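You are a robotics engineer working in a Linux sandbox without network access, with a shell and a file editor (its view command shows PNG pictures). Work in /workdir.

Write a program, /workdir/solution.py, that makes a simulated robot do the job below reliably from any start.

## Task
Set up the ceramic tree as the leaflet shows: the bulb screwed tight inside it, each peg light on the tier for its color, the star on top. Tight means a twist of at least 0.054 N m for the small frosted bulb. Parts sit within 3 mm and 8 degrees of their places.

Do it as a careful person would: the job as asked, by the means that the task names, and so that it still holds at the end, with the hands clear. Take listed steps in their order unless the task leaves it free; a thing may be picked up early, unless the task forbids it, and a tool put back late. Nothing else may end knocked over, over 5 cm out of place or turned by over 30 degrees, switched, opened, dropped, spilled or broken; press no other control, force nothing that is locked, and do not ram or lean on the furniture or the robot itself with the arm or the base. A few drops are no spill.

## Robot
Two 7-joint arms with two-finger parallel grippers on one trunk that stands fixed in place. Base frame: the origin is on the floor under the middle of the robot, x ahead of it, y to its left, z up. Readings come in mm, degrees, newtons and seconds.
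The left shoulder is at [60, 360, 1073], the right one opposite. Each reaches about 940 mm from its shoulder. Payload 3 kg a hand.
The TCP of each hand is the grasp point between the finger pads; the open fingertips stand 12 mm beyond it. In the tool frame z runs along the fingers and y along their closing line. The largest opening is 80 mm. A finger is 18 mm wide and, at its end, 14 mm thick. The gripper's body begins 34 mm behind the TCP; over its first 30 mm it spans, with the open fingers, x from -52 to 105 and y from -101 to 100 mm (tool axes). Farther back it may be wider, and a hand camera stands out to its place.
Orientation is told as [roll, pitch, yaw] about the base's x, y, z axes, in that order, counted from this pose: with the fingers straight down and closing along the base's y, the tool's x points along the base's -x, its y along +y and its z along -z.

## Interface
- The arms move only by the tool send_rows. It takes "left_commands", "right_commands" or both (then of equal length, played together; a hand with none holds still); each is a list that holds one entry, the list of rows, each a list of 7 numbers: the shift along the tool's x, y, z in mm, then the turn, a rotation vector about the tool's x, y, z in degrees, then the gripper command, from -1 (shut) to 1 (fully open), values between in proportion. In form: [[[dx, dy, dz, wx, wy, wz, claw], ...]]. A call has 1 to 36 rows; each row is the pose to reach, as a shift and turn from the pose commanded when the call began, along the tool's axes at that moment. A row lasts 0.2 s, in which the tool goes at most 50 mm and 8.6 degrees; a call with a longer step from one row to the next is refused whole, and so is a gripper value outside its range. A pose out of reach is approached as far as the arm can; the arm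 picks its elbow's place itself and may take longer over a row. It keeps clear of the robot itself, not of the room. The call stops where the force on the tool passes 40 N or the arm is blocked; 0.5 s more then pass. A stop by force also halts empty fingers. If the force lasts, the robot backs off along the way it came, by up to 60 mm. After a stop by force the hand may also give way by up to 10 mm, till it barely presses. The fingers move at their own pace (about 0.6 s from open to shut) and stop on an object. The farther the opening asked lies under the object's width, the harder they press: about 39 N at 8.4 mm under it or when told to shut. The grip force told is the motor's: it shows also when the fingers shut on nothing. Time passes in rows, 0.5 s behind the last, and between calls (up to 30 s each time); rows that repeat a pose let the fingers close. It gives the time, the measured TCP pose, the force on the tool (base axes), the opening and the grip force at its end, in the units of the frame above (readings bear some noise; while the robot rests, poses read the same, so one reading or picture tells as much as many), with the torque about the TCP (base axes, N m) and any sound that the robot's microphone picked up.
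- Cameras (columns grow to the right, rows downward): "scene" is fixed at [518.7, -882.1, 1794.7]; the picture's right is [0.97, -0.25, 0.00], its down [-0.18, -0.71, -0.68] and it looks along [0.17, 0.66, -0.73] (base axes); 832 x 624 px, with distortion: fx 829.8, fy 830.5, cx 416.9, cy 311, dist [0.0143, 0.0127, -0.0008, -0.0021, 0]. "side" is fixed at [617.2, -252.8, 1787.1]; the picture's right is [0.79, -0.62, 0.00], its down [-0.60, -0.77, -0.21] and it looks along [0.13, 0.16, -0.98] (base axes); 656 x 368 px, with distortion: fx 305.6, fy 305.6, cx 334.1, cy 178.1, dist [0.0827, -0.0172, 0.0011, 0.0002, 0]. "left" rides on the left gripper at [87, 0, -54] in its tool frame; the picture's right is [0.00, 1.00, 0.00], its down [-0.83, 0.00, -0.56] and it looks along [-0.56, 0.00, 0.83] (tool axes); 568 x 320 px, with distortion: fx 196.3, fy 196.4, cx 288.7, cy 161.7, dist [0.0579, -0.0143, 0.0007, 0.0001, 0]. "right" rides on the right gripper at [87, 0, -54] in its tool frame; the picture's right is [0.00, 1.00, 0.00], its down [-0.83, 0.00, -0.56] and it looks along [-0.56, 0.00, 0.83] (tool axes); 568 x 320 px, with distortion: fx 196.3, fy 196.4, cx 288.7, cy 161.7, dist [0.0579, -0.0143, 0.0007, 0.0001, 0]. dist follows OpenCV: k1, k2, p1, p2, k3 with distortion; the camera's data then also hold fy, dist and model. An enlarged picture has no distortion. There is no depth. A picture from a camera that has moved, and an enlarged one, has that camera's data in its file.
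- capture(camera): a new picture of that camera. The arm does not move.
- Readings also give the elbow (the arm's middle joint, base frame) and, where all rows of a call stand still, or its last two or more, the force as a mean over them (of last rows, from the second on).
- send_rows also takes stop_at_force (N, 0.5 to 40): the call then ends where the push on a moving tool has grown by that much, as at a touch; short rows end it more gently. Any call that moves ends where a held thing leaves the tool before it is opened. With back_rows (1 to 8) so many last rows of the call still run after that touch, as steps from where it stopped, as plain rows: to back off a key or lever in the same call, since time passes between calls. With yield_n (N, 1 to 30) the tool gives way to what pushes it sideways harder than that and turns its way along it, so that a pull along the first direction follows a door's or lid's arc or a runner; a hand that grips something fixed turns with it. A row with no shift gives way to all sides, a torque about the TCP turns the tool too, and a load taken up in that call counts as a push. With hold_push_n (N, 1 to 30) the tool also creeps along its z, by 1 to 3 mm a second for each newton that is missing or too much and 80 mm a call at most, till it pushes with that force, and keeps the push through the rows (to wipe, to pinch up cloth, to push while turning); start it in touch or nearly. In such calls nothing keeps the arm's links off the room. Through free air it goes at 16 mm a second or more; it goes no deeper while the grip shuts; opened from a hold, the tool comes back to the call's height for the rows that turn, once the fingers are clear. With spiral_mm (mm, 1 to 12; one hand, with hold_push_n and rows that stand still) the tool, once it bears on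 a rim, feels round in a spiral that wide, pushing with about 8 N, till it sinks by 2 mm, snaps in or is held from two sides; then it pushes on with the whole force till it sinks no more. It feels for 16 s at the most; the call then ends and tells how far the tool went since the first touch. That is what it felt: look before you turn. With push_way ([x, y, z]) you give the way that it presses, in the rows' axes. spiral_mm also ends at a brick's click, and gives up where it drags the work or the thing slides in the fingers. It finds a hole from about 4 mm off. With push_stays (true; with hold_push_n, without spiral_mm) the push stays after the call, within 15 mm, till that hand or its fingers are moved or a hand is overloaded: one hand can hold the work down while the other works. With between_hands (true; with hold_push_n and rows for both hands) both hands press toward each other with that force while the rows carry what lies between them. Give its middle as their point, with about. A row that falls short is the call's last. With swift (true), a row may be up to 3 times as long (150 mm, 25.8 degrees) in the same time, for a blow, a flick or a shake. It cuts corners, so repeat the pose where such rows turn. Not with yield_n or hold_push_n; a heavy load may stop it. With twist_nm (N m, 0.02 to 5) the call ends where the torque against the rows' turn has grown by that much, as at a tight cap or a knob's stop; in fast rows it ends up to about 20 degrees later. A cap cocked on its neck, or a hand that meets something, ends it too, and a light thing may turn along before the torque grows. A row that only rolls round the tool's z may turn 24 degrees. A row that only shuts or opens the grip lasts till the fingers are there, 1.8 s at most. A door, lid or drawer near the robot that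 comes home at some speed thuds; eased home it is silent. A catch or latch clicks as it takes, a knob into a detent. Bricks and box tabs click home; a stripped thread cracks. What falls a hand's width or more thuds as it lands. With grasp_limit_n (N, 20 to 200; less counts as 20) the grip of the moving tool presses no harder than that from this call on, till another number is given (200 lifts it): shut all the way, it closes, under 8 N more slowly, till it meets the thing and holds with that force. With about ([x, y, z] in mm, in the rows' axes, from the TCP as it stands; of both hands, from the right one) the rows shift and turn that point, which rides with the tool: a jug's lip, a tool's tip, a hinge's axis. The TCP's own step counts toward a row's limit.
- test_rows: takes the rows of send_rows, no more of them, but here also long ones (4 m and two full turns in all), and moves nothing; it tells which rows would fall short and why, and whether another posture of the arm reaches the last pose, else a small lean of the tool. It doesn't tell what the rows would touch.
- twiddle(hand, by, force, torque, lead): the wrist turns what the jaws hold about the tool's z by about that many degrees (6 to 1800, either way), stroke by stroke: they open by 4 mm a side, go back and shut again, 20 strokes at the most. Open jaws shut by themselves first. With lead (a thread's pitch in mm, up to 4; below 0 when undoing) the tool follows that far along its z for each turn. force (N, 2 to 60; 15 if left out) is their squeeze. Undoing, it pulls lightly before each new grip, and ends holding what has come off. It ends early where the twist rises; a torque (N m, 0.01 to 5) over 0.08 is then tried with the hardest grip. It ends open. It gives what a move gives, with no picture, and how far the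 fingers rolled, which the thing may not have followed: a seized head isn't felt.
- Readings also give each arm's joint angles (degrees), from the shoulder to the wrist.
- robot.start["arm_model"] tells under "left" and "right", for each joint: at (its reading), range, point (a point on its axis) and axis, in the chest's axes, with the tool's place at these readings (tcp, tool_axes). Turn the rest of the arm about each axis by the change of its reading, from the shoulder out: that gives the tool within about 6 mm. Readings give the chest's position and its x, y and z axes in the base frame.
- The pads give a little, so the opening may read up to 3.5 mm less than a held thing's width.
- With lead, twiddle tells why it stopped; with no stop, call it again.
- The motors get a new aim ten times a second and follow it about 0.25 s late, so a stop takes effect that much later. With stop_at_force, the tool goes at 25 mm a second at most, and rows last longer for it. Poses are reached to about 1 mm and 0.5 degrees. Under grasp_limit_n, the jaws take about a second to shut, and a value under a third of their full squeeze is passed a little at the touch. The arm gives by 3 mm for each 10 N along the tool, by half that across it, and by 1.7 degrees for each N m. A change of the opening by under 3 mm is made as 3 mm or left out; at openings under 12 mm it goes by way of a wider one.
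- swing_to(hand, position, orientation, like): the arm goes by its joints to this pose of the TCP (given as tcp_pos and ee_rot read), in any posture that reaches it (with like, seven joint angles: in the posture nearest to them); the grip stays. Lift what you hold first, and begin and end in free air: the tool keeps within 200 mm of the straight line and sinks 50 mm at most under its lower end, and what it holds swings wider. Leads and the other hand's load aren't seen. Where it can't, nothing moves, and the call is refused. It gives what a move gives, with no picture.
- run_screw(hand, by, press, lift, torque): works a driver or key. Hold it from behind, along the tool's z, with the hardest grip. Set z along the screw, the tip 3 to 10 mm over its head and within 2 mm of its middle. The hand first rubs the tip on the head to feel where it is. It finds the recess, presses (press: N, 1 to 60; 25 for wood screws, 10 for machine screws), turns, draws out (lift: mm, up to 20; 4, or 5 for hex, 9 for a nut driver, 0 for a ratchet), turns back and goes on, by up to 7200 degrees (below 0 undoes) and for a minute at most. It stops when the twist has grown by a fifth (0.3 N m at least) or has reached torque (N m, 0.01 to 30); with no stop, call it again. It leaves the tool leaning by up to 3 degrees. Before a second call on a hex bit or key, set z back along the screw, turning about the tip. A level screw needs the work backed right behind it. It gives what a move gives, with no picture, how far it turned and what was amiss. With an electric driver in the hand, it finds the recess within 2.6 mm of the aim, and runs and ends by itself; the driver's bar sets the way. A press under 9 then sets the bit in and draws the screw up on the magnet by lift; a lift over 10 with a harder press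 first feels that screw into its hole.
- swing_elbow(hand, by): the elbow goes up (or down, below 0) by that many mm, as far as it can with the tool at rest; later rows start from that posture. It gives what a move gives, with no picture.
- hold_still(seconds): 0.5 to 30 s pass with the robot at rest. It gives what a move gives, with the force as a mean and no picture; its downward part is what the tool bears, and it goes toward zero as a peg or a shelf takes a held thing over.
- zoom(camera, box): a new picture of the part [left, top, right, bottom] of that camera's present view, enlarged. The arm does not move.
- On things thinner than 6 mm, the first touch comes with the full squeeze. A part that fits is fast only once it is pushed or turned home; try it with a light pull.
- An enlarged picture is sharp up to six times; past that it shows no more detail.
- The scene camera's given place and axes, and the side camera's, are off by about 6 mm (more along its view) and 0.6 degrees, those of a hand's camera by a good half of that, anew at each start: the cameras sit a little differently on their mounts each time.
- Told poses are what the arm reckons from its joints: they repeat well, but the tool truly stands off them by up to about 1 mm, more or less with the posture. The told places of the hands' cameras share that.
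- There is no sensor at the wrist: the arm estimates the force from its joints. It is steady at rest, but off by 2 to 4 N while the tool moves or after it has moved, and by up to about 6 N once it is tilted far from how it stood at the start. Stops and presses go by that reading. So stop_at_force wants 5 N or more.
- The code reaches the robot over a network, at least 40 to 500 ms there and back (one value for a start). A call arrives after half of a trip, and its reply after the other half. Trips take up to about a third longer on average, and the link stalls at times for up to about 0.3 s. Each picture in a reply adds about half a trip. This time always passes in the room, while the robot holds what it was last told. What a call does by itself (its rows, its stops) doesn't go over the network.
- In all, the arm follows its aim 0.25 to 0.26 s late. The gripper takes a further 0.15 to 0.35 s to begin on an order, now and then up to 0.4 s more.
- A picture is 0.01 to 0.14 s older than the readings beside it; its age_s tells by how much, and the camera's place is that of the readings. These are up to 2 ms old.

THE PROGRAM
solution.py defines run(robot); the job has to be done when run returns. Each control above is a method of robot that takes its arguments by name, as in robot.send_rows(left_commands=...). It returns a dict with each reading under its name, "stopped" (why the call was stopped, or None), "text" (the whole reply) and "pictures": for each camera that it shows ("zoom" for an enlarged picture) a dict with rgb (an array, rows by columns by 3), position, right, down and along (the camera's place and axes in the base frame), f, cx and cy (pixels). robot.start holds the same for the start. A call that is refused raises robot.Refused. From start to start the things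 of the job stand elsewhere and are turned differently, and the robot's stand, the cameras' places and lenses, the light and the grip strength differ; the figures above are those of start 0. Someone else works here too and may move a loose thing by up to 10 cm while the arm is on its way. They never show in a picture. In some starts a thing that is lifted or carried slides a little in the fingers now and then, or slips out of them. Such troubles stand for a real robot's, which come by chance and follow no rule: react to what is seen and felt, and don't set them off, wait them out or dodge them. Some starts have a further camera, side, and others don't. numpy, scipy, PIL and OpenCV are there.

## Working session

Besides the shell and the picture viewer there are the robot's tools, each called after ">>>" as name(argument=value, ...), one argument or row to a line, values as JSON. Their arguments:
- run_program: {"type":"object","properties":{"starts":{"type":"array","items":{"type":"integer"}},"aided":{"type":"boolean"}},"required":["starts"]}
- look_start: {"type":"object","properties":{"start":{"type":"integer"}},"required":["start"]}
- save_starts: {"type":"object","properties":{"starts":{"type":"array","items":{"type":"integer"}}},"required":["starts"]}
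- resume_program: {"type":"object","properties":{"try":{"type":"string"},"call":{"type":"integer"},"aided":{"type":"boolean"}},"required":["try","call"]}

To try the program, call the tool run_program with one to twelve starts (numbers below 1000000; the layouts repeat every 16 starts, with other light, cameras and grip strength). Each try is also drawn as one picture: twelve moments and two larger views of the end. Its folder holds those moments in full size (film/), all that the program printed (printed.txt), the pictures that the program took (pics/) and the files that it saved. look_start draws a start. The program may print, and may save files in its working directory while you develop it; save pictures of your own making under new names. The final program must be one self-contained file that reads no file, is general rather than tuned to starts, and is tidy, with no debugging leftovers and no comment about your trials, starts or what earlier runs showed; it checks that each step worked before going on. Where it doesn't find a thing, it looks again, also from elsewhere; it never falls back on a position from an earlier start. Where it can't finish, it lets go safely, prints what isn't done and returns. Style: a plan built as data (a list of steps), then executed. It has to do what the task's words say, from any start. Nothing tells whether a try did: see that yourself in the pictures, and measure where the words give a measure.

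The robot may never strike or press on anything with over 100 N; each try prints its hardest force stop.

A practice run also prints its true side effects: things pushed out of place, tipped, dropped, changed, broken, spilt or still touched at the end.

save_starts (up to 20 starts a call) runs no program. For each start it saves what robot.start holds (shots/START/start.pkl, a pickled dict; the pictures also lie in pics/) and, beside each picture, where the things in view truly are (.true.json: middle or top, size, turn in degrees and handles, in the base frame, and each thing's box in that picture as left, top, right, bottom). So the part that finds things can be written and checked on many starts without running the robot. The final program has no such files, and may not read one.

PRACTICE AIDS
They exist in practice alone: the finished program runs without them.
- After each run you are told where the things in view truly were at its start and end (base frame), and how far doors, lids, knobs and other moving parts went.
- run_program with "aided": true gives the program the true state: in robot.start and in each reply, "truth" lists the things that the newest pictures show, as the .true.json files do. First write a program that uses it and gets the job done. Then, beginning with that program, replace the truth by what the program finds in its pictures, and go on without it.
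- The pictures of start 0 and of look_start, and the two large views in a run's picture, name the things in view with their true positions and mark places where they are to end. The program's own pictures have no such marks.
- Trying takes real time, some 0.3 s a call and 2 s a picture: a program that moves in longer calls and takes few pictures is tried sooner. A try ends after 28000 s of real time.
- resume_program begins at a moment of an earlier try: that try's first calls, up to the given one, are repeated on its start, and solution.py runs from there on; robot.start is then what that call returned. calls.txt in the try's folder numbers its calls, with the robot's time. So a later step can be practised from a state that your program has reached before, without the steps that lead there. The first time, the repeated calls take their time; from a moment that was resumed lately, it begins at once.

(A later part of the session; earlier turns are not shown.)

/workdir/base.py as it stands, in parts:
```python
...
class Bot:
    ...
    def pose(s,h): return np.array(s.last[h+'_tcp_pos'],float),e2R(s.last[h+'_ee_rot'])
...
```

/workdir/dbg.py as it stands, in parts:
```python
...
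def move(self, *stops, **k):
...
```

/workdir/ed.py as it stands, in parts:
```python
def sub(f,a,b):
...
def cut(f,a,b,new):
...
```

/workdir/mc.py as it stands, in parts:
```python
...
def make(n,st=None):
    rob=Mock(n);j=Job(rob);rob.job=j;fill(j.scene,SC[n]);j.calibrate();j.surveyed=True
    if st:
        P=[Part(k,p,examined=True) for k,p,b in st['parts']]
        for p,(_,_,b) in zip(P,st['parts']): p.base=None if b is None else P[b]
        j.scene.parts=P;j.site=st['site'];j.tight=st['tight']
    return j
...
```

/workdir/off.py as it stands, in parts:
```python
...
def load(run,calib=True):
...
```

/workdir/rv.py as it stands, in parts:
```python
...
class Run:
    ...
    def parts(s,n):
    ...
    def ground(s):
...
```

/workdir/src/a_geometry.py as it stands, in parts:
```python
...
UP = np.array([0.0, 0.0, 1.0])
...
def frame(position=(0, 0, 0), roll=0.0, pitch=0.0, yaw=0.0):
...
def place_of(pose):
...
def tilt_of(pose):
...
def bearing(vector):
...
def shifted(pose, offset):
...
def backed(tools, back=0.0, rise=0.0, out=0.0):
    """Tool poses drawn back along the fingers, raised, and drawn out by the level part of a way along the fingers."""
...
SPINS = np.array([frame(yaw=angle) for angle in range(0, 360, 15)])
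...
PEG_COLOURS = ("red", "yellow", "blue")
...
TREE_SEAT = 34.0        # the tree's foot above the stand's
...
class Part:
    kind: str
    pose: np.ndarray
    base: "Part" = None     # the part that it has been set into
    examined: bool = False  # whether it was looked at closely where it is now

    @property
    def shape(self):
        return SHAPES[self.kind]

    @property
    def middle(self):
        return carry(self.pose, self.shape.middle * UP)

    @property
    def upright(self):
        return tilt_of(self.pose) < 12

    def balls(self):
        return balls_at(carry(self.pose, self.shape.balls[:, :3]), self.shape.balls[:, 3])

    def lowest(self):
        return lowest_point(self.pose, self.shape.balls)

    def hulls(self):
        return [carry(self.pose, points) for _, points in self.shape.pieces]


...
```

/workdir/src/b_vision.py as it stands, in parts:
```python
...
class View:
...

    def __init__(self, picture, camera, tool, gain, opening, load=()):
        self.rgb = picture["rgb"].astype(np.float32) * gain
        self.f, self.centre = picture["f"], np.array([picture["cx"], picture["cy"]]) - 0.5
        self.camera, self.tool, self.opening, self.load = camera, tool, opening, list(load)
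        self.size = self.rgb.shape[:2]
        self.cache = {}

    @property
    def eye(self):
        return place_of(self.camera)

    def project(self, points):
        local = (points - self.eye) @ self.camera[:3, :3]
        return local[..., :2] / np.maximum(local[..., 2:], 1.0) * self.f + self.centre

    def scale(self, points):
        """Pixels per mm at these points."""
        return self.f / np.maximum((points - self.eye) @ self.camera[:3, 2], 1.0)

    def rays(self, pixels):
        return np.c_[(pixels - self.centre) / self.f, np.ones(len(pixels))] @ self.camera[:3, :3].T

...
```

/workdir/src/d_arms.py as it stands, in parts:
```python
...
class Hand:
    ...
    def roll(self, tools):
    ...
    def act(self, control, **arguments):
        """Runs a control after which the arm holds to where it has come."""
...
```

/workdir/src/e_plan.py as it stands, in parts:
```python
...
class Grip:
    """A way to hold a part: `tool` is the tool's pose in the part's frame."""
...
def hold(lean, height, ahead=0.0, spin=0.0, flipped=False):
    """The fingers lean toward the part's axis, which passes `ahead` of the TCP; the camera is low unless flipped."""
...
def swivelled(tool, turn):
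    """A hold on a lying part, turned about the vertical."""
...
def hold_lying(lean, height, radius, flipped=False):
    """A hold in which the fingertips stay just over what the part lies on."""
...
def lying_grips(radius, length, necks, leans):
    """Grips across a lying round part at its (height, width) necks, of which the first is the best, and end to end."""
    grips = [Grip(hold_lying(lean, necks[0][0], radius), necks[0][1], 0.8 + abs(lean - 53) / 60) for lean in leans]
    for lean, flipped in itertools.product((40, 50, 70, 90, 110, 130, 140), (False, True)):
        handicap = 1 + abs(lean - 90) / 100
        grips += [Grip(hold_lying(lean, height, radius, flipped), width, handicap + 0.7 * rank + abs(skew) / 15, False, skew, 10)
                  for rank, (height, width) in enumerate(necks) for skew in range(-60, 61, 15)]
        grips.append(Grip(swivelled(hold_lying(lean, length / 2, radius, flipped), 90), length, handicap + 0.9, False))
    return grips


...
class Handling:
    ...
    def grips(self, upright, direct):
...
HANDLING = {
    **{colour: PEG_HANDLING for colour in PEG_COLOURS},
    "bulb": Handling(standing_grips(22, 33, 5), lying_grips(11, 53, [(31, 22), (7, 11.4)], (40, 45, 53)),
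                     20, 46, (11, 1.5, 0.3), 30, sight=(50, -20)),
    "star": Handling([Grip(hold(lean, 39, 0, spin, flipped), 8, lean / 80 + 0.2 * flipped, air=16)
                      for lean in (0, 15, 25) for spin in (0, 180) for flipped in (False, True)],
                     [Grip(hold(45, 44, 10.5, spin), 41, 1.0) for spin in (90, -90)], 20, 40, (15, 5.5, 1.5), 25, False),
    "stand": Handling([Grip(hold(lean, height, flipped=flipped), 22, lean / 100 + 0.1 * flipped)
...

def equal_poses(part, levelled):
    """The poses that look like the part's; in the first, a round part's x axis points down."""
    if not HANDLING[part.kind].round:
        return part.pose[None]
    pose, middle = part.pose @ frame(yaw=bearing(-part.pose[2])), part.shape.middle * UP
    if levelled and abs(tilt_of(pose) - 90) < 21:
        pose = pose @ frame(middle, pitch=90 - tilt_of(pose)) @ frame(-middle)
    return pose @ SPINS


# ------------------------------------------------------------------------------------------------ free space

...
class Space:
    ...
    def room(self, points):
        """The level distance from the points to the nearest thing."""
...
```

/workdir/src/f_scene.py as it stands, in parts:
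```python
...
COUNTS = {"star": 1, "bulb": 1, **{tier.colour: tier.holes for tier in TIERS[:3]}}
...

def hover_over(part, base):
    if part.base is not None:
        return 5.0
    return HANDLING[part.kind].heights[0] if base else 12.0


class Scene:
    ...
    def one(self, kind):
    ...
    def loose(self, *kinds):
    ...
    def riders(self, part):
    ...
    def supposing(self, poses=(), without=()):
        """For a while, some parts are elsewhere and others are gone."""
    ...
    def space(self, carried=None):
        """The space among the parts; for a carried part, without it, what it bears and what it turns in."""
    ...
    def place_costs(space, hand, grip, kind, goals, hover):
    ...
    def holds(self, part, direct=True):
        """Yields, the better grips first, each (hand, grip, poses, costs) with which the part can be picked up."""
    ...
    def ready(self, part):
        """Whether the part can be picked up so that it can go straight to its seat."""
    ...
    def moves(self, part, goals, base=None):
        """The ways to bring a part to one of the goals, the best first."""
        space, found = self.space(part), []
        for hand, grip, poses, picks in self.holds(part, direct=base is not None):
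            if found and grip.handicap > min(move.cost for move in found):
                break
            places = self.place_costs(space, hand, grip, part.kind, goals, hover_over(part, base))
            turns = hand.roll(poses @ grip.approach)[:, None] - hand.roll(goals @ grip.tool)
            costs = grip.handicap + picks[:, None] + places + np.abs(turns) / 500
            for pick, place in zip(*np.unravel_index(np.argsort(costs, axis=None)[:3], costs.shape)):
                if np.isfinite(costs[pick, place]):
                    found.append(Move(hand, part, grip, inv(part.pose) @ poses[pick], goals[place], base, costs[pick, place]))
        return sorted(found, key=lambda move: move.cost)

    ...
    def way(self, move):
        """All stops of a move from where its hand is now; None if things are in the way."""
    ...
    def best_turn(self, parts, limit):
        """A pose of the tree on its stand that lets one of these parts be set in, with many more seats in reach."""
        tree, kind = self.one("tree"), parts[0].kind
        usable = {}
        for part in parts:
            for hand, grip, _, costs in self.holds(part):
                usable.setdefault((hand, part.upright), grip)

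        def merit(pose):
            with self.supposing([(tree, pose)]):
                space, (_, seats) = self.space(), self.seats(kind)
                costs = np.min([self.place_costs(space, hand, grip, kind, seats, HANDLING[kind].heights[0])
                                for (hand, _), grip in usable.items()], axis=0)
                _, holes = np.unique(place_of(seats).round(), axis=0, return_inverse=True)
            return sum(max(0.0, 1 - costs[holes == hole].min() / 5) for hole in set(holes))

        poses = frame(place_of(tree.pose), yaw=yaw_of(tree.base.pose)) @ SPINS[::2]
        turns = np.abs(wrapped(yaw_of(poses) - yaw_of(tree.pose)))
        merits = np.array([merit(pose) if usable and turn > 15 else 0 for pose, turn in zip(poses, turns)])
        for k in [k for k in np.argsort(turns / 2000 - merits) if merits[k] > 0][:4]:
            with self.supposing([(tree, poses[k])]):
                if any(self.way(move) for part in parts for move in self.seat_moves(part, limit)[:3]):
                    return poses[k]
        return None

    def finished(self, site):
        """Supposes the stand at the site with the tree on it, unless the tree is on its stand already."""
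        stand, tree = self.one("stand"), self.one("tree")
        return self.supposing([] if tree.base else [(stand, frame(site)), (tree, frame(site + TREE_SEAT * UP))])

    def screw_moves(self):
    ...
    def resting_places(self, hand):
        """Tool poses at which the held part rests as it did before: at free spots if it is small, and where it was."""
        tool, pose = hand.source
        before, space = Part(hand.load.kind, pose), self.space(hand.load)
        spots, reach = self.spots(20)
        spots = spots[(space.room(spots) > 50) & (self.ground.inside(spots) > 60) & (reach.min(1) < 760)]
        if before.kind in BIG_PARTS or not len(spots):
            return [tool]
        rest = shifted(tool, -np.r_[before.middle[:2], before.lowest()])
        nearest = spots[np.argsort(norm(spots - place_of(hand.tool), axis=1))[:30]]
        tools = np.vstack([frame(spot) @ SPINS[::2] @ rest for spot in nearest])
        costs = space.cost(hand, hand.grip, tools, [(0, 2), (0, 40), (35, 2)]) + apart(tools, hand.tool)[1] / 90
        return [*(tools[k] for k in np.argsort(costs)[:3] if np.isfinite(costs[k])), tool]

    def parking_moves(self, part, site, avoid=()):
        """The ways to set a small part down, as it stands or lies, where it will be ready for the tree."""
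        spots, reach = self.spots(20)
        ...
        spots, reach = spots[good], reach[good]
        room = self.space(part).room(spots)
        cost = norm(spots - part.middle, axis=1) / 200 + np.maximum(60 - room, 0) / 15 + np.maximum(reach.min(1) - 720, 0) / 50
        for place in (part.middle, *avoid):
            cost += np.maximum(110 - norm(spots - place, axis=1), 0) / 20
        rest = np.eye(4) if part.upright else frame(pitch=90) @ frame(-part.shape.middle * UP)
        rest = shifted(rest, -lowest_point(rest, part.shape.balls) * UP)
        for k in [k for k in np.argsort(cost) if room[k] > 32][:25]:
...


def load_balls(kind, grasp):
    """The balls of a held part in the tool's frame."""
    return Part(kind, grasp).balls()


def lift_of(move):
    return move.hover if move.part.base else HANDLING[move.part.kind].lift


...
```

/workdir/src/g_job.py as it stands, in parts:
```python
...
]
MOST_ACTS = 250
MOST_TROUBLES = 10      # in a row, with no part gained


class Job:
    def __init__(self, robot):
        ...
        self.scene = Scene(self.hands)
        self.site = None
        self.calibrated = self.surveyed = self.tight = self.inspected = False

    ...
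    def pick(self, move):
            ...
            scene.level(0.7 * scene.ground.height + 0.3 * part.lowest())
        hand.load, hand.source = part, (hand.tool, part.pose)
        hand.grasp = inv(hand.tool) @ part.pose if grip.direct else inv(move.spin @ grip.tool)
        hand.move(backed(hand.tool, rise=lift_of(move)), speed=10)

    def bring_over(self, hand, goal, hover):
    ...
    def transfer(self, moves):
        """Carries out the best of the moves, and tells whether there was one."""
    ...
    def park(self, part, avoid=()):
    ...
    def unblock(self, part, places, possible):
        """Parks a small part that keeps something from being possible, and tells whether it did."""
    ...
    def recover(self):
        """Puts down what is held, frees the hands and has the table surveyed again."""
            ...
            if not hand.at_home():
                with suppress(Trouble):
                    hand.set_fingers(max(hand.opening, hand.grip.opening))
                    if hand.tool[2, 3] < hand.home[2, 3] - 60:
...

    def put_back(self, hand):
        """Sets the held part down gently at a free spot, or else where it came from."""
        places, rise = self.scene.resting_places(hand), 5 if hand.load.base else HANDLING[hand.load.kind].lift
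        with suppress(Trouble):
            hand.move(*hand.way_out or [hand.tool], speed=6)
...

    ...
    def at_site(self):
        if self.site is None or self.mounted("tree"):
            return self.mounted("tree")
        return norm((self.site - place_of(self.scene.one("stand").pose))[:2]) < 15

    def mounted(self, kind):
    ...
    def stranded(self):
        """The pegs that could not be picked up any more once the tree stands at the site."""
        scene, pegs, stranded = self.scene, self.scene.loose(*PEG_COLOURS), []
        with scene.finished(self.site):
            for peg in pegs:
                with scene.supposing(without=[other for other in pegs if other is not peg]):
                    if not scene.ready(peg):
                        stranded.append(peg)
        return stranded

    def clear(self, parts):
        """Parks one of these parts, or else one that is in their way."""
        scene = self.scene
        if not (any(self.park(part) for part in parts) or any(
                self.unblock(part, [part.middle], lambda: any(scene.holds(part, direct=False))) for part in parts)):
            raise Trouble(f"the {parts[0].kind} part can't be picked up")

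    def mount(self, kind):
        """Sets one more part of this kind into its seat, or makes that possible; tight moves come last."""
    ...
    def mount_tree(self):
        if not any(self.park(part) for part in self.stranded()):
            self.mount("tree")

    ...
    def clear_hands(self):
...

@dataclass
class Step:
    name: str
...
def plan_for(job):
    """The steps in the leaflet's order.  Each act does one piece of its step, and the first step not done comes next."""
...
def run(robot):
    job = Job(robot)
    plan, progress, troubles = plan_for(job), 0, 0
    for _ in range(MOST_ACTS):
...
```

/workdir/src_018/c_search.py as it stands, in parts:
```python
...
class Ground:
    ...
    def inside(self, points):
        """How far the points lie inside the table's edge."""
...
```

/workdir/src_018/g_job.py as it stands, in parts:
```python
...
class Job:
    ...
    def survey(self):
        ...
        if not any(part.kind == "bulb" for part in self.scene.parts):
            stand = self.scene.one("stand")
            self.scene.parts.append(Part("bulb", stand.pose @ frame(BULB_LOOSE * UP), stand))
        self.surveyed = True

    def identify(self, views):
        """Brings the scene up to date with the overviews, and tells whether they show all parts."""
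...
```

```bash
cd /workdir; cat src/c_search.py
```

```text
# ------------------------------------------------------------------------------------------------ searching

LOOKS_LIKE = {"yellow": ("yellow", "star", "bulb"), "brass": ("yellow", "star"), "white": ("stand", "tree"),
              "red": ("red",), "blue": ("blue",)}


class Evidence:
    """What some pictures tell about new parts, given the parts that are known already."""

    def __init__(self, views, known):
        self.views = views
        self.stencils = [(part.kind, view, view.stencil(part.hulls(), 2)) for part in known for view in views]
        self.stencils += [("fingers", view, view.stencil(view.fingers(), 3)) for view in views]

    def covered(self, view, kinds=None):
        layers = [mask for kind, owner, mask in self.stencils if owner is view and (kinds is None or kind in kinds)]
        return np.max(layers, axis=0) if layers else np.zeros(view.size, np.uint8)

    def support(self, colour, balls):
        """How fully the balls lie in patches of the colour (0 to 1), and in how many pictures that could be told."""
        total, count = np.zeros(balls.shape[:-1]), np.zeros(balls.shape[:-1])
        for view in self.views:
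            pixels = view.project(balls[..., :3])
            fill = view.sample(view.thickness(colour), pixels) / view.scale(balls[..., :3]) / balls[..., 3]
            telling = view.sample(self.covered(view, LOOKS_LIKE[colour]), pixels) == 0
            telling &= (view.sample(self.covered(view), pixels) == 0) | (fill > 0.3)
            total += np.where(telling, np.minimum(fill, 1), 0)
            count += telling
        return total, count

    def score(self, shape, poses):
        """How well the shape at each of the poses is borne out (0 to 1)."""
        scores = []
        for colour, cores in shape.cores:
            centres = carry(poses, cores[:, :3])
            balls = np.concatenate([centres, np.broadcast_to(cores[:, 3:], centres.shape[:-1] + (1,))], axis=-1)
            total, count = (values.mean(-1) for values in self.support(colour, balls))
            scores.append(total / (np.maximum(count, min(2, len(self.views))) + 0.15))
        return np.min(scores, axis=0)

    def seeds(self, shape, heights):
        """Places where the thickest spot of such a shape may be."""
        colour, cores = shape.cores[0]
        radius, places = cores[:, 3].max(), []
        for view in self.views:
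            thickness = view.thickness(colour)
            crest = (thickness > 0.93 * ndimage.maximum_filter(thickness, 5)) & (thickness > 1.5)
            rows, columns = np.nonzero(crest & (self.covered(view, LOOKS_LIKE[colour]) == 0))
            _, chosen = np.unique(rows // 3 * 10000 + columns // 3, return_index=True)
            rows, columns = rows[chosen], columns[chosen]
            rays = view.rays(np.c_[columns, rows])
            points = view.eye + rays[:, None] * ((heights - view.eye[2]) / rays[:, 2:])[..., None]
            size = thickness[rows, columns][:, None] / view.scale(points) / radius
            places.append(points[(size > 0.55) & (size < 2.4) & (rays[:, 2:] < 0)])
        places = np.vstack(places)
        total, count = self.support(colour, balls_at(places, radius))
        merit = total / (np.maximum(count, min(2, len(self.views))) + 0.5)
        order = np.argsort(-merit)
        order = order[merit[order] > 0.4]
        _, chosen = np.unique(np.round(places[order] / 3), axis=0, return_index=True)
        return places[order[np.sort(chosen)]]


def attitudes(kind):
    """The ways a part may stand or lie, each with a small handicap if it is an unusual one."""
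    spins = range(0, 180, 15) if kind == "star" else [0]
    options = [(frame(yaw=spin), 0.0) for spin in spins]
    for tilt, handicap in ((30, 0.1), (60, 0.1), (90, 0.03), (105, 0.05)):
        options += [(frame(pitch=tilt, yaw=way) @ frame(yaw=90), handicap) for way in range(0, 360, 15)]
    poses, handicaps = zip(*options)
    return np.array(poses), np.array(handicaps)


def search(kind, count, views, known, table, floors):
    """Up to `count` small parts of this kind in the pictures that rest between two heights over the table."""
    shape, found = SHAPES[kind], []
    turns, handicaps = attitudes(kind)
    turns = turns @ frame(-shape.middle * UP)
    drops = lowest_point(turns, shape.balls) - table
    heights = np.arange(floors[0] - drops.max(), floors[1] - drops.min(), 1.5)
    while len(found) < count:
        evidence = Evidence(views, known + found)
        seeds = evidence.seeds(shape, heights)[:16000 // len(turns)]
        rests = seeds[:, 2:] + drops
        seed, turn = np.nonzero((rests > floors[0]) & (rests < floors[1]))
        if not len(seed):
            break
        poses = shifted(turns[turn], seeds[seed])
        scores = evidence.score(shape, poses) - handicaps[turn]
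        if scores.max() < 0.5:
            break
        order = np.argsort(-scores)
        _, firsts = np.unique(tilt_of(poses[order]).round(), return_index=True)
        options = []
        for k in order[np.sort(firsts)]:
            if scores[k] > scores.max() - 0.2 and all(merit < scores[k] + 0.9 for merit, _ in options):
                part = Part(kind, poses[k])
                part.pose, agreed = fit_resting(views, part, known + found, table, 4, 3.5)
                options.append((scores[k] + agreed, part))
        merit, part = max(options, key=lambda option: option[0])
        if merit < 1:
            break
        found.append(part)
    return found


def search_near(views, part, others, table):
    """A stand-in for the part where close views show it, if it has moved a little; None if they don't show it."""
    if part.kind in BIG_PARTS:
        edges, offsets = edges_of(part, views, others), lattice((18, 2), (18, 2), (0, 1))
        results = [best_shift(views, edges, part.pose @ frame(yaw=turn), offsets, 1.5) for turn in np.arange(-15, 15, 2.5)]
        return Part(part.kind, max(results, key=lambda result: result[0])[1])
    floor = part.lowest() - table
    known = [other for other in others if other is not part]
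    return next(iter(search(part.kind, 1, views, known, table, (-3, floor + 30))), None)


def hole_darkness(views, tree):
    """How dark the places of the tree's holes are against the glaze round them."""
    total = 0.0
    for view, tier in itertools.product(views, TIERS[:3]):
        mouths = carry(tree, tier.mouths())
        mouths = mouths[np.sum(unit(mouths - place_of(tree) - tier.hole_height * UP) * unit(view.eye - mouths), 1) > -0.1]
        light = view.rgb[..., 1]
        inside = view.sample(light, view.project(mouths[:, None] + ring(1, -1, 4))).mean(1)
        around = view.sample(light, view.project(mouths[:, None] + ring(5.3, 0, 10)))
        total += np.nansum(np.clip(1 - inside / (np.sort(around, axis=1)[:, 2] + 0.01), 0, 0.5))
    return total


def search_tree(views, foot_heights, known):
    """The tree, found by its green body and then by its rims; None if the pictures don't show it."""
    eyes = np.mean([view.eye for view in views], axis=0)
    spots = lattice((500, 10), (700, 10), (0, 1)) + [eyes[0] + 200, eyes[1], np.mean(foot_heights)]
    body = np.vstack([ring(45, 45, 6), ring(30, 90, 5), ring(15, 135, 4), [[0, 0, 175]]])
    seen = np.array([view.sample(cv2.blur(view.mask("green").astype(np.float32), (15, 15)),
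                                 view.project(spots[:, None] + body)) for view in views])
    green = np.nansum(seen, axis=(0, 2)) / (np.isfinite(seen).sum((0, 2)) + len(body))
    if green.max() < 0.2:
        return None
    spot = spots[green > 0.9 * green.max()].mean(0)
    views = [views[k] for k in np.argsort(-np.nansum(seen[:, np.argmax(green)], axis=1))[:3]]
    offsets = np.vstack([lattice((24, 3), (24, 3), (0, 1)) + (height - spot[2]) * UP for height in foot_heights])

    def edges(view, pose):
        for colour, points, normals in rim_edges(view, Part("tree", pose), np.zeros(view.size, np.uint8)):
            yield colour, points[::3], normals[::3]

    _, pose = max((best_shift(views, edges, frame(spot, yaw=yaw), offsets, 2.5) for yaw in range(0, 180, 5)),
                  key=lambda result: result[0])
    tree = Part("tree", pose)
    pose, agreed = fit_resting(views, tree, known, foot_heights[0], 4, 3.5)
    pose = max((pose, pose @ frame(yaw=180)), key=lambda option: hole_darkness(views, option))
    return Part("tree", pose) if agreed > 0.45 else None


def search_stand(views, foot_heights):
    """The stand, found by its ring of red dots; None if the pictures don't show it."""
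    cell, size, border = 2.5, np.array([400, 560]), 24
    corner = np.r_[np.mean([view.eye for view in views], axis=0)[:2] + [200, 0] - cell * size / 2, 0]
    specks = [cv2.morphologyEx(view.contrast("red"), cv2.MORPH_TOPHAT, np.ones((9, 9), np.uint8)) for view in views]
    specks = [cv2.GaussianBlur(cv2.dilate(np.clip(image / 0.2 - 0.4, 0, 1), None), (0, 0), 1) for image in specks]
    square = np.float32([[0, 0], [1, 0], [1, 1], [0, 1]]) * 60 + size / 2
    options = []
    for height in foot_heights:
        points = corner + np.c_[square * cell, np.full(4, height + STAND_DOTS[0, 2])]
        plan = sum(cv2.warpPerspective(image, cv2.getPerspectiveTransform(
            np.float32(view.project(points)), np.float32(square)), tuple(size)) for view, image in zip(views, specks))
        plan = np.sqrt(plan.T.clip(max=3))
        for yaw in np.arange(0, 30, 2.5):
            starts = np.round(carry(frame(yaw=yaw), STAND_DOTS)[:, :2] / cell).astype(int) + border
            score = sum(plan[x:x + size[0] - 2 * border, y:y + size[1] - 2 * border] for x, y in starts)
            best = np.add(np.unravel_index(np.argmax(score), score.shape), border)
            options.append((score.max() / len(STAND_DOTS), frame(corner + [*best * cell, height], yaw=yaw)))
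    score, pose = max(options, key=lambda option: option[0])
    stand = Part("stand", pose)
    stand.pose, _ = fit_resting(views, stand, (), pose[2, 3], 3, 2.5)
    return stand if score > 1 else None


class Board:
    """A flat wooden board with a raised block on it."""

    def __init__(self, pose, half, block_shift, block_half):
        self.pose, self.half = pose, half
        self.filling = np.vstack([slab(half, BOARD_LOW), slab(block_half, BOARD_HIGH) + [block_shift, 0, 0, 0]])

    def balls(self):
        return balls_at(carry(self.pose, self.filling[:, :3]), self.filling[:, 3])


def slab(half, top):
    """Balls that fill a slab."""
    def grid(inset, step):
        spans = [np.linspace(inset - side, side - inset, int(2 * side / step) + 2) for side in half]
        return np.array([(x, y, top - inset) for x in spans[0] for y in spans[1]])

    edge = grid(2, 3.0)
    return np.vstack([balls_at(edge[np.any(np.abs(edge[:, :2]) > half - 2.1, axis=1)], 2.6), balls_at(grid(8, 8.0), 8.5)])


class Ground:
    """The table top and the wooden boards on it, from what the pictures show between the parts."""
    CELL = 2.0

    def __init__(self, views, parts, height):
        self.height = height
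        middles = np.array([part.middle for part in parts])
        self.far_end = middles[:, 0].max() + 85
        self.corner = middles[:, :2].min(0) - 220
        counts = ((middles[:, :2].max(0) + 220 - self.corner) / self.CELL).astype(int)
        self.top = self.outline(self.share(views, parts, "table", counts, 0) > 0.6)
        self.boards = [self.board(pose, half, parts) for pose, half in self.rectangles(views, parts)]

    def share(self, views, parts, colour, counts, rise):
        """For each cell, the share of the pictures with a free view of it that show it in this colour."""
        cells = self.corner + self.CELL * np.stack(np.mgrid[:counts[0], :counts[1]], axis=-1)
        points, evidence = np.dstack([cells, np.full(counts, self.height + rise)]), Evidence(views, parts)
        votes = np.array([view.sample(np.where(evidence.covered(view), np.nan, view.mask(colour)), view.project(points))
                          for view in views])
        return np.nansum(votes, axis=0) / np.maximum(np.isfinite(votes).sum(0), 1)

    def outline(self, bare):
        """For each cell, how far it lies inside the table's edge."""
        labels, _ = ndimage.label(ndimage.binary_opening(bare, iterations=4))
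        largest = labels == np.argmax(np.bincount(labels[labels > 0]))
        top = cv2.fillConvexPoly(np.zeros(bare.shape, np.uint8), cv2.convexHull(cv2.findNonZero(np.uint8(largest))), 1)
        return ndimage.distance_transform_edt(np.pad(top, 1))[1:-1, 1:-1] * self.CELL

    def rectangles(self, views, parts):
        """Yields the pose and the half size of each large patch of wood on the table."""
        wood = self.share(views, parts, "wood", self.top.shape, BOARD_LOW) > 0.7
        labels, count = ndimage.label(ndimage.binary_opening(wood, iterations=2) & (self.top > 3))
        for label in range(1, count + 1):
            cells = self.corner + self.CELL * np.argwhere(labels == label)
            if len(cells) * self.CELL ** 2 > 12000:
                middle, size, turn = cv2.minAreaRect(cells.astype(np.float32))
                yield frame([*middle, 0], yaw=turn + 90 * (size[0] < size[1])), np.sort(size)[::-1] / 2 + 1

    @staticmethod
    def board(pose, half, parts):
        """The tree's board, with the star's block at one end, or else the pegs' board."""
        stars = [carry(inv(pose), part.middle) for part in parts if part.kind == "star"]
        if stars and np.all(np.abs(stars[0][:2]) < half):
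            return Board(pose, half, np.sign(stars[0][0]) * (half[0] - 31), np.array([21, 83]))
        return Board(pose, half, 0, half - 13)

    def follow_boards(self, views, parts):
        """Notes where the boards are now, as far as the pictures show them whole."""
        for (pose, half), board in itertools.product(self.rectangles(views, parts), self.boards):
            if np.abs(half - board.half).max() < 5 and norm(place_of(pose) - place_of(board.pose)) < 130:
                turn = wrapped(yaw_of(pose) - yaw_of(board.pose), 180)
                board.pose = frame(place_of(pose), yaw=yaw_of(board.pose) + turn)

    def balls(self):
        return np.vstack([np.zeros((1, 4))] + [board.balls() for board in self.boards]) + [0, 0, self.height, 0]

    def inside(self, points):
        """How far the points lie inside the table's edge."""
        cells = (np.atleast_2d(points)[:, :2] - self.corner) / self.CELL
        return ndimage.map_coordinates(self.top, cells.T, order=1)
```

```bash
cd /workdir; cp -r src src_020b; cat ed.py; cat > /tmp/x.py <<'E'
from ed import *
# levelling when parking
cut('e','def equal_poses(part, levelled):','# ------------------------------------------------------------------------------------------------ free space','''def levelling(part):
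    """The turn about its middle that brings a round part level if it lies aslant, with its x axis pointing down."""
    slant, middle = 90 - tilt_of(part.pose), part.shape.middle * UP
    return frame(middle, pitch=slant if HANDLING[part.kind].round and abs(slant) < 21 else 0) @ frame(-middle)


def equal_poses(part, levelled):
    """The poses that look like the part's; in the first, a round part's x axis points down."""
    if not HANDLING[part.kind].round:
        return part.pose[None]
    return part.pose @ frame(yaw=bearing(-part.pose[2])) @ (levelling(part) if levelled else np.eye(4)) @ SPINS


''')
sub('e','''    @property
    def approach(self):''','''    @property
    def levels(self):
        """Whether a part that lay aslant is set down level from this grip."""
        return not self.direct and abs(self.tool[2, 1]) < 0.5

    @property
    def approach(self):''')
sub('f','''            places = self.place_costs(space, hand, grip, part.kind, goals, hover_over(part, base))
            turns = hand.roll(poses @ grip.approach)[:, None] - hand.roll(goals @ grip.tool)
''','''            aims = goals @ levelling(part) if grip.levels else goals
            places = self.place_costs(space, hand, grip, part.kind, aims, hover_over(part, base))
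            turns = hand.roll(poses @ grip.approach)[:, None] - hand.roll(aims @ grip.tool)
''')
sub('f','inv(part.pose) @ poses[pick], goals[place], base','inv(part.pose) @ poses[pick], aims[place], base')
# star grips
sub('e','''                     [Grip(hold(45, 44, 10.5, spin), 41, 1.0) for spin in (90, -90)], 20, 40, (15, 5.5, 1.5), 25, False),''',
'''                     flat_star_grips(), 20, 40, (15, 5.5, 1.5), 25, False),''')
sub('e','''@dataclass
class Handling:''','''def flat_star_grips():
    """Grips on the tips of the two level arms of a star that lies on either face."""
    return [Grip(frame(yaw=spin) @ hold_lying(lean, 43.7, 4.3, flipped), 40, 1 + abs(lean - 50) / 100, lean < 61 and not flipped)
            for spin in (90, -90) for lean in (40, 45, 53, 60, 90, 120, 140) for flipped in (False, True)]


@dataclass
class Handling:''')
# turning
sub('f','''        usable = {}
        for part in parts:
            for hand, grip, _, costs in self.holds(part):
                usable.setdefault((hand, part.upright), grip)
''','''        usable = {(hand, grip) for part in parts for hand, grip, _, _ in itertools.islice(self.holds(part), 4)}
''')
sub('f','for (hand, _), grip in usable.items()], axis=0)','for hand, grip in usable], axis=0)')
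# taking the tree off
sub('f','''def hover_over(part, base):
    if part.base is not None:
        return 5.0
''','''def hover_over(part, base):
    if base and part.base is base:
        return 5.0
''')
sub('f','''    return move.hover if move.part.base else HANDLING[move.part.kind].lift''','''    if move.part.base:
        return move.hover if move.base else HANDLING[move.part.kind].heights[0]
    return HANDLING[move.part.kind].lift''')
sub('f','''        """Supposes the stand at the site with the tree on it, unless the tree is on its stand already."""
        stand, tree = self.one("stand"), self.one("tree")
        return self.supposing([] if tree.base else [(stand, frame(site)), (tree, frame(site + TREE_SEAT * UP))])
''','''        """Supposes the stand at the site with the tree on it, unless they are there already."""
        stand, tree = self.one("stand"), self.one("tree")
        there = tree.base and norm(place_of(tree.pose) - place_of(stand.pose)) < TREE_SEAT + 10
        return self.supposing([] if there else [(stand, frame(site)), (tree, frame(site + TREE_SEAT * UP))])
''')
sub('f','''        for place in (part.middle, *avoid):''','''        for place in (part.middle, *part.past, *avoid):''')
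sub('f','''        rest = np.eye(4) if part.upright else frame(pitch=90) @ frame(-part.shape.middle * UP)
''','''        face = 0 if HANDLING[part.kind].round else np.copysign(90, part.pose[2, 1])
        rest = np.eye(4) if part.upright else frame(pitch=90) @ frame(-part.shape.middle * UP, yaw=face)
''')
sub('f','''

def load_balls(kind, grasp):''','''
    def unmounting_moves(self, parts, site, origin):
        """The ways to set the tree aside, where it first stood or on the bare table, so that a part can be parked."""
        tree = self.one("tree")
        spots, reach = self.spots(20)
        spots = spots[(self.space(tree).room(spots) > 95) & (self.ground.inside(spots) > 60) & (reach.min(1) < 760)]
        spots = spots[norm(spots - site, axis=1) > 200]
        for spot in [origin, *spots[np.argsort(-cdist(spots, [parts[0].middle])[:, 0])[::8][:4]]]:
            with self.supposing([(tree, frame(spot))]):
                clear = all(norm((part.middle - spot)[:2]) > 75 for part in self.loose(*COUNTS))
                helps = clear and any(self.parking_moves(part, site) for part in parts)
            moves = self.moves(tree, frame(spot) @ SPINS[::2]) if helps else []
            if moves:
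                return moves
        return []


def load_balls(kind, grasp):''')
sub('a','''    examined: bool = False  # whether it was looked at closely where it is now
''','''    examined: bool = False  # whether it was looked at closely where it is now
    past: tuple = ()        # the places that it was picked up from
''')
sub('g','''        hand.load, hand.source = part, (hand.tool, part.pose)
        hand.grasp = inv(hand.tool) @ part.pose if grip.direct else inv(move.spin @ grip.tool)
        hand.move(backed(hand.tool, rise=lift_of(move)), speed=10)
''','''        hand.load, hand.source = part, (hand.tool, part.pose, lift_of(move))
        hand.grasp = inv(hand.tool) @ part.pose if grip.direct else inv(move.spin @ grip.tool)
        hand.move(backed(hand.tool, rise=lift_of(move)), speed=10)
        part.past += (part.middle,)
        if part.base is not move.base:
            part.base = None
''')
sub('f','        tool, pose = hand.source\n','        tool, pose, _ = hand.source\n')
sub('g','''        places, rise = self.scene.resting_places(hand), 5 if hand.load.base else HANDLING[hand.load.kind].lift
''','''        places, (_, _, rise) = self.scene.resting_places(hand), hand.source
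''')
sub('g','''        if self.site is None or self.mounted("tree"):
            return self.mounted("tree")
        return norm((self.site - place_of(self.scene.one("stand").pose))[:2]) < 15
''','''        stand = self.scene.one("stand")
        if self.scene.riders(stand):
            self.site = place_of(stand.pose).copy()
        return self.site is not None and norm((self.site - place_of(stand.pose))[:2]) < 15
''')
sub('g','''        """The pegs that could not be picked up any more once the tree stands at the site."""
        scene, pegs, stranded = self.scene, self.scene.loose(*PEG_COLOURS), []
        with scene.finished(self.site):
            for peg in pegs:
                with scene.supposing(without=[other for other in pegs if other is not peg]):
                    if not scene.ready(peg):
                        stranded.append(peg)
        return stranded
''','''        """The pegs, or the fallen star, that could not be picked up any more once the tree stands at the site."""
        scene, pegs, stranded = self.scene, self.scene.loose(*PEG_COLOURS), []
        with scene.finished(self.site):
            for part in pegs + [star for star in scene.loose("star") if not star.upright]:
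                with scene.supposing(without=[other for other in pegs if other is not part]):
                    if not scene.ready(part):
                        stranded.append(part)
        return stranded
''')
sub('g','''        """Parks one of these parts, or else one that is in their way."""
        scene = self.scene
        if not (any(self.park(part) for part in parts) or any(
                self.unblock(part, [part.middle], lambda: any(scene.holds(part, direct=False))) for part in parts)):
            raise''','''        """Parks one of these parts, or else one that is in their way, or else sets the tree aside."""
        scene = self.scene
        if not (any(self.park(part) for part in parts)
                or any(self.unblock(part, [part.middle], lambda: any(scene.holds(part, direct=False))) for part in parts)
                or self.mounted("tree") and self.transfer(scene.unmounting_moves(parts, self.site, self.tree_origin))):
            raise''')
sub('g','''        if not any(self.park(part) for part in self.stranded()):
            self.mount("tree")''','''        self.tree_origin = place_of(self.scene.one("tree").pose)
        if not any(self.park(part) for part in self.stranded()):
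            self.mount("tree")''')
sub('g','        self.site = None\n        self.calibrated','        self.site = self.tree_origin = None\n        self.calibrated')
sub('g','''MOST_ACTS = 250
MOST_TROUBLES = 10      # in a row, with no part gained
''','''PATIENCE = 70       # how many acts may pass with no part gained; one that ends in trouble counts as five
''')
cut('g','    plan, progress, troubles = plan_for(job), 0, 0','    with suppress(Trouble):\n        job.clear_hands()','''    plan, progress, patience = plan_for(job), 0, PATIENCE
    while patience > 0 and (step := next((step for step in plan if not step.done()), None)):
        try:
            step.act()
            patience -= 1
        except Trouble as trouble:
            print(f"Could not {step.name}: {trouble}.")
            patience -= 5
            job.recover()
        if job.progress() > progress:
            progress, patience = job.progress(), PATIENCE
''')
E
PYTHONPATH=. python3 /tmp/x.py; tail -22 src/g_job.py; cat dbg.py
```

```text
def sub(f,a,b):
    f='src/'+[x for x in __import__('os').listdir('src') if x.startswith(f)][0]
    s=open(f).read();assert s.count(a)==1,(f,s.count(a),a);open(f,'w').write(s.replace(a,b))
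def cut(f,a,b,new):
    f='src/'+[x for x in __import__('os').listdir('src') if x.startswith(f)][0]
    s=open(f).read();assert s.count(a)==1,(f,s.count(a),a);i=s.index(a);j=s.index(b,i+1) if b else len(s);open(f,'w').write(s[:i]+new+s[j:])
        Step("look the tree over", lambda: job.inspected, job.inspect),
        Step("take the hands away", job.hands_clear, job.clear_hands),
    ]


def run(robot):
    job = Job(robot)
    plan, progress, patience = plan_for(job), 0, PATIENCE
    while patience > 0 and (step := next((step for step in plan if not step.done()), None)):
        try:
            step.act()
            patience -= 1
        except Trouble as trouble:
            print(f"Could not {step.name}: {trouble}.")
            patience -= 5
            job.recover()
        if job.progress() > progress:
            progress, patience = job.progress(), PATIENCE
    with suppress(Trouble):
        job.clear_hands()
    left = [step.name for step in plan if step.asked and not step.done()]
    print(f"Not done: {'; '.join(left)}." if left else "The tree is set up.")


# ======== debugging harness
import pickle, time, traceback
np.set_printoptions(precision=1, suppress=True, linewidth=200)
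_F = open("dbg.txt", "w"); _V = []; _S = dict(calls=0, truth=[], job=None, t0=time.time(), clock=0)
def _p(*a):
    print(f"[{_S['calls']:4d} {_S['clock']:6.1f}]", *a, file=_F); _F.flush()
def _kind(n):
    k = [c for c in ('red', 'yellow', 'blue', 'stand', 'star', 'bulb') if c in n]; return k[0] if k else 'tree'
_H = {'stand': 24, 'tree': 98.5, 'star': 29.5, 'bulb': 26.5}
def _err(kind, pose):
    c = carry(pose, _H.get(kind, 19.5) * UP)
    T = [t for t in _S['truth'] if _kind(t['name']) == kind]
    if not T: return ''
    t = min(T, key=lambda t: norm(c - t['centre']))
    return f"ERR {c - t['centre']} tilt {tilt_of(pose):.1f}/{t['tilt']}" + (f" yaw {yaw_of(pose):.1f}/{t['yaw']}" if kind in ('tree', 'star', 'stand') else '')
_W = {}
def _watch(T):
    j = _S['job']
    for name in {t['name'] for t in T}:
        new = [np.array(t['centre'], float) for t in T if t['name'] == name]; old = _W.setdefault(name, []); n = COUNTS.get(_kind(name), 1)
        for c in new:
            if not any(norm(c - o) < 2.5 for o in old):
                gone = [k for k, o in enumerate(old) if not any(norm(o - x) < 2.5 for x in new)]
                if len(old) < n or not gone: old.append(c); continue
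                k = min(gone, key=lambda k: norm(old[k] - c)); d = min(norm(c - place_of(h.tool)) for h in j.hands)
                if not any(h.load and (h.load.kind == _kind(name) or h.load.kind in BIG_PARTS) for h in j.hands) and norm(c - old[k]) > 4: _p('  WORLD', name, old[k], '->', c, 'tcp dist %.0f' % d)
                old[k] = c
_G = {}
def _slide(T):
    for h in _S['job'].hands:
        L = [t for t in T if h.load and _kind(t['name']) == h.load.kind]
        if not L:
            if not h.load: _G.pop(h.name, None)
            continue
        c = carry(h.tool @ h.grasp, _H.get(h.load.kind, 19.5) * UP); t = min(L, key=lambda t: norm(c - t['centre']))
        if norm(c - t['centre']) > 25: continue
        loc = carry(inv(h.tool), t['centre']); old = _G.get(h.name)
        if old and old[0] is h.source and norm(loc - old[1]) > 2.5: _p('  SLIDE', h.load.kind, 'tool axes', loc - old[1], 'base', h.tool[:3, :3] @ (loc - old[1]), 'tilt', t['tilt'])
        _G[h.name] = (h.source, loc)
_call = Hand.call
def call(self, control, **a):
    _S['calls'] += 1
    r = _call(self, control, **a)
    _S['clock'] = r.get('clock', _S['clock'])
    if r.get('truth'): _S['truth'] = r['truth']; _watch(r['truth']); _slide(r['truth'])
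    if control not in ('zoom', 'test_rows'):
        o = {k: v for k, v in a.items() if not k.endswith('commands')}
        _p('    ', control, self.name[0], place_of(self.tool), orientation_of(self.tool), 'w', self.width, 'F', self.reading('contact_force'), 'Tz', self.reading('ft_torque')[2], o or '', r.get('stopped') or '', [l for l in r['text'].split('\n') if 'sound' in l or 'heard' in l] or '')
    if control == 'twiddle': _p({k: v for k, v in r.items() if not k.startswith(('left', 'right', 'chest', 'text', 'truth'))})
    if control == 'test_rows' and any('short' in k for k in r): _p('   test_rows', r['text'][:300])
    return r
Hand.call = call
_zoom = Hand.zoom
def zoom(self, box):
    v = _zoom(self, box); v.n = _S['calls']; j = _S['job']; P = j.scene.parts
    _V.append(dict(n=v.n, hand=self.name, camera=v.camera, tool=v.tool, gain=self.gain, opening=v.opening, load=v.load, truth=_S['truth'], grasp=self.grasp if self.load else None,
                   held=P.index(self.load) if self.load in P else None, parts=[(p.kind, p.pose, P.index(p.base) if p.base else None) for p in P]))
    return v
Hand.zoom = zoom
_fit = fit_part
def fit_part(views, part, *a, **k):
    pose, q = _fit(views, part, *a, **k)
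    who = [f.name for f in traceback.extract_stack(limit=4)[:-1] if f.name != 'fit_resting'][-1]
    if not who.startswith('search'):
        d = inv(part.pose) @ pose
        _p('  fit', who, part.kind, [v.n for v in views], 'q %.2f' % q, 'moved', Part(part.kind, pose).middle - part.middle, 'turn', Rotation.from_matrix(pose[:3, :3] @ part.pose[:3, :3].T).as_rotvec(degrees=True), _err(part.kind, pose))
    return pose, q
_pick = Job.reach_for
def pick(self, m):
    T = m.take; G = m.goal @ m.grip.tool
    _p('MOVE', m.hand.name, m.part.kind, 'seat' if m.base else 'park', 'up' if m.part.upright else 'lying', place_of(T), orientation_of(T), '->', place_of(G), orientation_of(G), 'cost %.2f' % m.cost, 'skew', m.grip.skew, 'w', m.grip.width)
    r = _pick(self, m)
    if not r: _p('REPLAN')
    return r
Job.reach_for = pick
_move = Hand.move
def move(self, *stops, **k):
    _move(self, *stops, **k)
    if self.miss(stops[-1]) > 1.0: _p('      miss', place_of(self.tool) - place_of(stops[-1]))
Hand.move = move
def _logged(name):
    f = getattr(Job, name)
    def g(*a):
        r = f(*a[1:]) if name == 'tighten' else f(*a); _p('  ', name.upper(), '%.3f' % r); return r
    setattr(Job, name, g)
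_logged('height_over'); _logged('tighten'); _logged('bulb_excess')
_id = Job.identify
def identify(self, views):
    t = time.time(); r = _id(self, views)
    _p('IDENTIFY', r, len(self.scene.parts), 'table', self.scene.ground and self.scene.ground.height, '%.0fs' % (time.time() - t))
    g = self.scene.ground
    if g: _p('      boards', [(place_of(b.pose)[:2], round(yaw_of(b.pose)), b.half) for b in g.boards])
    if r and 'first' not in _S: _S['first'] = ([(p.kind, p.pose) for p in self.scene.parts], {**g.__dict__, 'boards': [dict(b.__dict__) for b in g.boards]})
    for p in self.scene.parts: _p('     ', p.kind, p.middle, 'tilt %.0f' % tilt_of(p.pose), 'on ' + p.base.kind if p.base else '')
    return r
Job.identify = identify
_rec = Job.recover
def recover(self):
    _p('TROUBLE', ' | '.join(f'{f.name}:{f.lineno}' for f in traceback.extract_tb(__import__('sys').exc_info()[2])), __import__('sys').exc_info()[1]); _rec(self)
Job.recover = recover
_init = Job.__init__
def init(self, robot):
    _S['job'] = self; _init(self, robot)
Job.__init__ = init
_run = run
def run(robot):
    try: _run(robot)
    except Exception: _p(traceback.format_exc()); print(traceback.format_exc()[-900:])
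    finally:
        j = _S['job']; g = j.scene.ground
        pickle.dump(dict(views=_V, ground=g and {**g.__dict__, 'boards': [b.__dict__ for b in g.boards]}, first=_S.get('first'), mounts={h.name: (h.mount, h.mount) for h in j.hands}), open('dbg.pkl', 'wb'))
        _p('END real %.0fs cpu %.0fs' % (time.time() - _S['t0'], time.process_time()))
```

```bash
cd /workdir; export OMP_NUM_THREADS=1; (timeout 560 python3 mc.py run 3,12,14,17,18,27,28 0 > tmp/mca.txt 2>&1 &) ; timeout 560 python3 mc.py run 41,45,50,53,54,57 0 > tmp/mcb.txt 2>&1; sleep 5; cat tmp/mca.txt tmp/mcb.txt
```

```text
Traceback (most recent call last):
  File "/workdir/mc.py", line 71, in <module>
    ok=go(j,lambda:part.base is not None or (part.kind in PEG_COLOURS and j.mounted('tree') and j.scene.ready(part) and not j.mounted(part.kind) and len(j.scene.loose(part.kind))>1) ,45)
  File "/workdir/mc.py", line 30, in go
    try: step.act()
         ~~~~~~~~^^
  File "<string>", line 2148, in <lambda>
  File "<string>", line 2053, in mount
  File "<string>", line 2036, in clear
  File "<string>", line 1596, in unmounting_moves
  File "<string>", line 1596, in <genexpr>
TypeError: unsupported operand type(s) for -: 'float' and 'NoneType'
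Traceback (most recent call last):
  File "/workdir/mc.py", line 71, in <module>
    ok=go(j,lambda:part.base is not None or (part.kind in PEG_COLOURS and j.mounted('tree') and j.scene.ready(part) and not j.mounted(part.kind) and len(j.scene.loose(part.kind))>1) ,45)
  File "/workdir/mc.py", line 30, in go
    try: step.act()
         ~~~~~~~~^^
  File "<string>", line 2148, in <lambda>
  File "<string>", line 2053, in mount
  File "<string>", line 2036, in clear
  File "<string>", line 1596, in unmounting_moves
  File "<string>", line 1596, in <genexpr>
TypeError: unsupported operand type(s) for -: 'float' and 'NoneType'
```

```bash
cd /workdir; sed -i "s/j.calibrate();j.surveyed=True$/j.calibrate();j.surveyed=True;j.tree_origin=place_of(j.scene.one('tree').pose)/" mc.py; export OMP_NUM_THREADS=1; (timeout 560 python3 mc.py run 3,12,14,17,18,27,28 0 > tmp/mca.txt 2>&1 &) ; timeout 560 python3 mc.py run 41,45,50,53,54,57 0 > tmp/mcb.txt 2>&1; sleep 15; cat tmp/mca.txt tmp/mcb.txt
```

```text
3 OK   L13 red [689. 102.] z 0 head 34 tilt 0 off r84 b165 T 22s Ltree>1.3 Rred>0.3 Ltree~0.6 Lred~4.7 Ltree>0.5 Lred>2.9
12 OK   L9 blue [671.  72.] z 9.0 head 126 tilt 0 off r92 b64 T 25s Rblue>1.7 Ltree~0.0 Lblue~6.5 Ltree>0.0 Ltree>0.2 Rblue>3.3
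14 OK   L2 red [ 687. -205.] z 22.0 head -129 tilt 0 off r301 b-102 T 1s Lred>0.4 Ltree>0.2 Rred>0.4 Rred~2.1 Ltree>0.2 Rred>4.0
17 OK   L11 star [628. 169.] z 9.0 head 77 tilt 0 off r162 b151 T 0s Lstar>2.5
18 FAIL L14 red [779. -87.] z 9.0 head -11 tilt 93 off r152 b-75 T 89s Ltree>0.4 Rred>0.3 !the_red_part_can't_be_picked_up !the_red_part_can't_be_picked_up
27 FAIL L0 blue [ 699. -118.] z 9.0 head -25 tilt 93 off r200 b-140 - 174s Ryell>1.2 Rblue>1.5 Ltree>0.4 Rblue>2.9 !the_blue_part_can't_be_picked_up !the_blue_part_can't_be_picked_up
41 FAIL L10 yellow [697.  11.] z 0 head -54 tilt 109 off r73 b-109 T 191s Lyell>1.1 Lyell>0.4 !the_yellow_part_can't_be_picked_up !the_yellow_part_can't_be_picked_up
45 OK   L14 star [662. 185.] z 9.0 head -176 tilt 0 off r147 b122 T 0s Lstar>2.9
50 OK   L12 blue [751.  -6.] z 0 head 85 tilt 0 off r88 b-103 T 18s Rblue>1.5 Ltree~0.6 Rblue~3.6 Ltree>0.5 Ltree>1.0 Rblue>2.7
53 OK   L12 red [790. -47.] z 0 head 38 tilt 0 off r129 b-81 T 18s Lred>0.8 Ltree~0.6 Rred~3.9 Ltree>0.5 Ltree>1.2 Lred>3.4
54 FAIL L5 red [881. -94.] z 0 head 31 tilt 87 off r219 b-74 - 69s Lred>1.2 Lred>0.4 Ltree>0.9 Rred>0.3 !the_red_part_can't_be_picked_up !the_red_part_can't_be_picked_up
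57 OK   L0 star [699. 190.] z 9.0 head 142 tilt 0 off r143 b78 T 3s Rtree~0.0 Lstar~2.2 Rtree>0.1 Lstar>3.0
```

```bash
cd /workdir; cat > /tmp/x.py <<'E'
from ed import *
sub('e','''        grips.append(Grip(swivelled(hold_lying(lean, length / 2, radius, flipped), 90), length, handicap + 0.9, False))
''','''        endwise = swivelled(hold_lying(lean, length / 2, radius, flipped), 90)
        grips += [Grip(shifted(endwise, (0, aside, 0)), length, handicap + 0.9 + abs(aside) / 5, False)
                  for aside in ((-5.5, 0, 5.5) if 60 < lean < 120 else (0,))]
''')
E
PYTHONPATH=. python3 /tmp/x.py; export OMP_NUM_THREADS=1; (V=1 timeout 560 python3 mc.py run 18,41 0 > tmp/mca.txt 2>&1 &) ; V=1 timeout 560 python3 mc.py run 27,28 0 > tmp/mcb.txt 2>&1; sleep 15; tail -n 5 tmp/mca.txt tmp/mcb.txt; cat mc2.py | head -30
```

```text
==> tmp/mca.txt <==
    Lred>3.0 [599.2 -42.4 765.3] [   0.    39.9 -104.2] -> [661.3  20.  832.1] [  0. -53.  27.]
18 OK   L14 red [779. -87.] z 9.0 head -11 tilt 0 off r152 b-75 T 2s Ltree>0.4 Rred>0.3 Rred~5.1 Lred>3.0
    Lyell>1.1 [ 707.2 -160.   786.7] [  0. -26. -30.] -> [657.3  96.8 882.8] [  0. -26. -15.]
    Lyell>0.4 [ 619.3 -237.   775.7] [  0. -26. -75.] -> [735.1 143.  882.8] [  0. -26. -90.]
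41 FAIL L10 yellow [697.  11.] z 0 head -54 tilt 109 off r73 b-109 T 338s Lyell>1.1 Lyell>0.4 !the_yellow_part_can't_be_picked_up !the_yellow_part_can't_be_picked_up

==> tmp/mcb.txt <==
    Ltree>0.4 [669.9  50.  981.9] [ 0.  0. -0.] -> [669.9  50.  981.9] [   0.    0. -150.]
    Rblue>2.9 [ 574.3 -107.8  766.6] [  0.   39.  -39.3] -> [621.3  52.6 922.9] [ -0. -53. -15.]
27 FAIL L0 blue [ 699. -118.] z 9.0 head -25 tilt 93 off r200 b-140 - 295s Ryell>1.2 Rblue>1.5 Ltree>0.4 Rblue>2.9 !the_blue_part_can't_be_picked_up !the_blue_part_can't_be_picked_up
    Lyell>0.4 [ 619.3 -237.   775.7] [  0. -26. -75.] -> [735.1 143.  882.8] [  0. -26. -90.]
28 FAIL L10 yellow [718. -30.] z 9.0 head 18 tilt 109 off r110 b-91 T 247s Lyell>0.4 !the_yellow_part_can't_be_picked_up !the_yellow_part_can't_be_picked_up
import sys
src=open('mc.py').read();exec(src[:src.index("if __name__=='__main__' and")])
def best(s,part): 
    return min([c.min()+g.handicap for h,g,p,c in itertools.islice(s.holds(part,direct=False),6)],default=np.inf)
for seed in map(int,sys.argv[1].split(',')):
    n,j,part,z=case(seed,'near' if seed>=1000 else '');s=j.scene;tree,stand=s.one('tree'),s.one('stand')
    small=[p for p in s.loose(*PEG_COLOURS) if p is not part];out=[]
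    for gone in (small,small+[tree,*s.riders(tree)],small+[stand,tree,*s.riders(stand),*s.riders(tree)]):
        with s.supposing(without=gone): out.append(best(s,part))
    off=(part.middle-place_of(stand.pose))[:2]
    print(seed,part.kind,part.middle[:2].round(),z,'r%.0f'%norm(off),np.array(out),flush=True)
```

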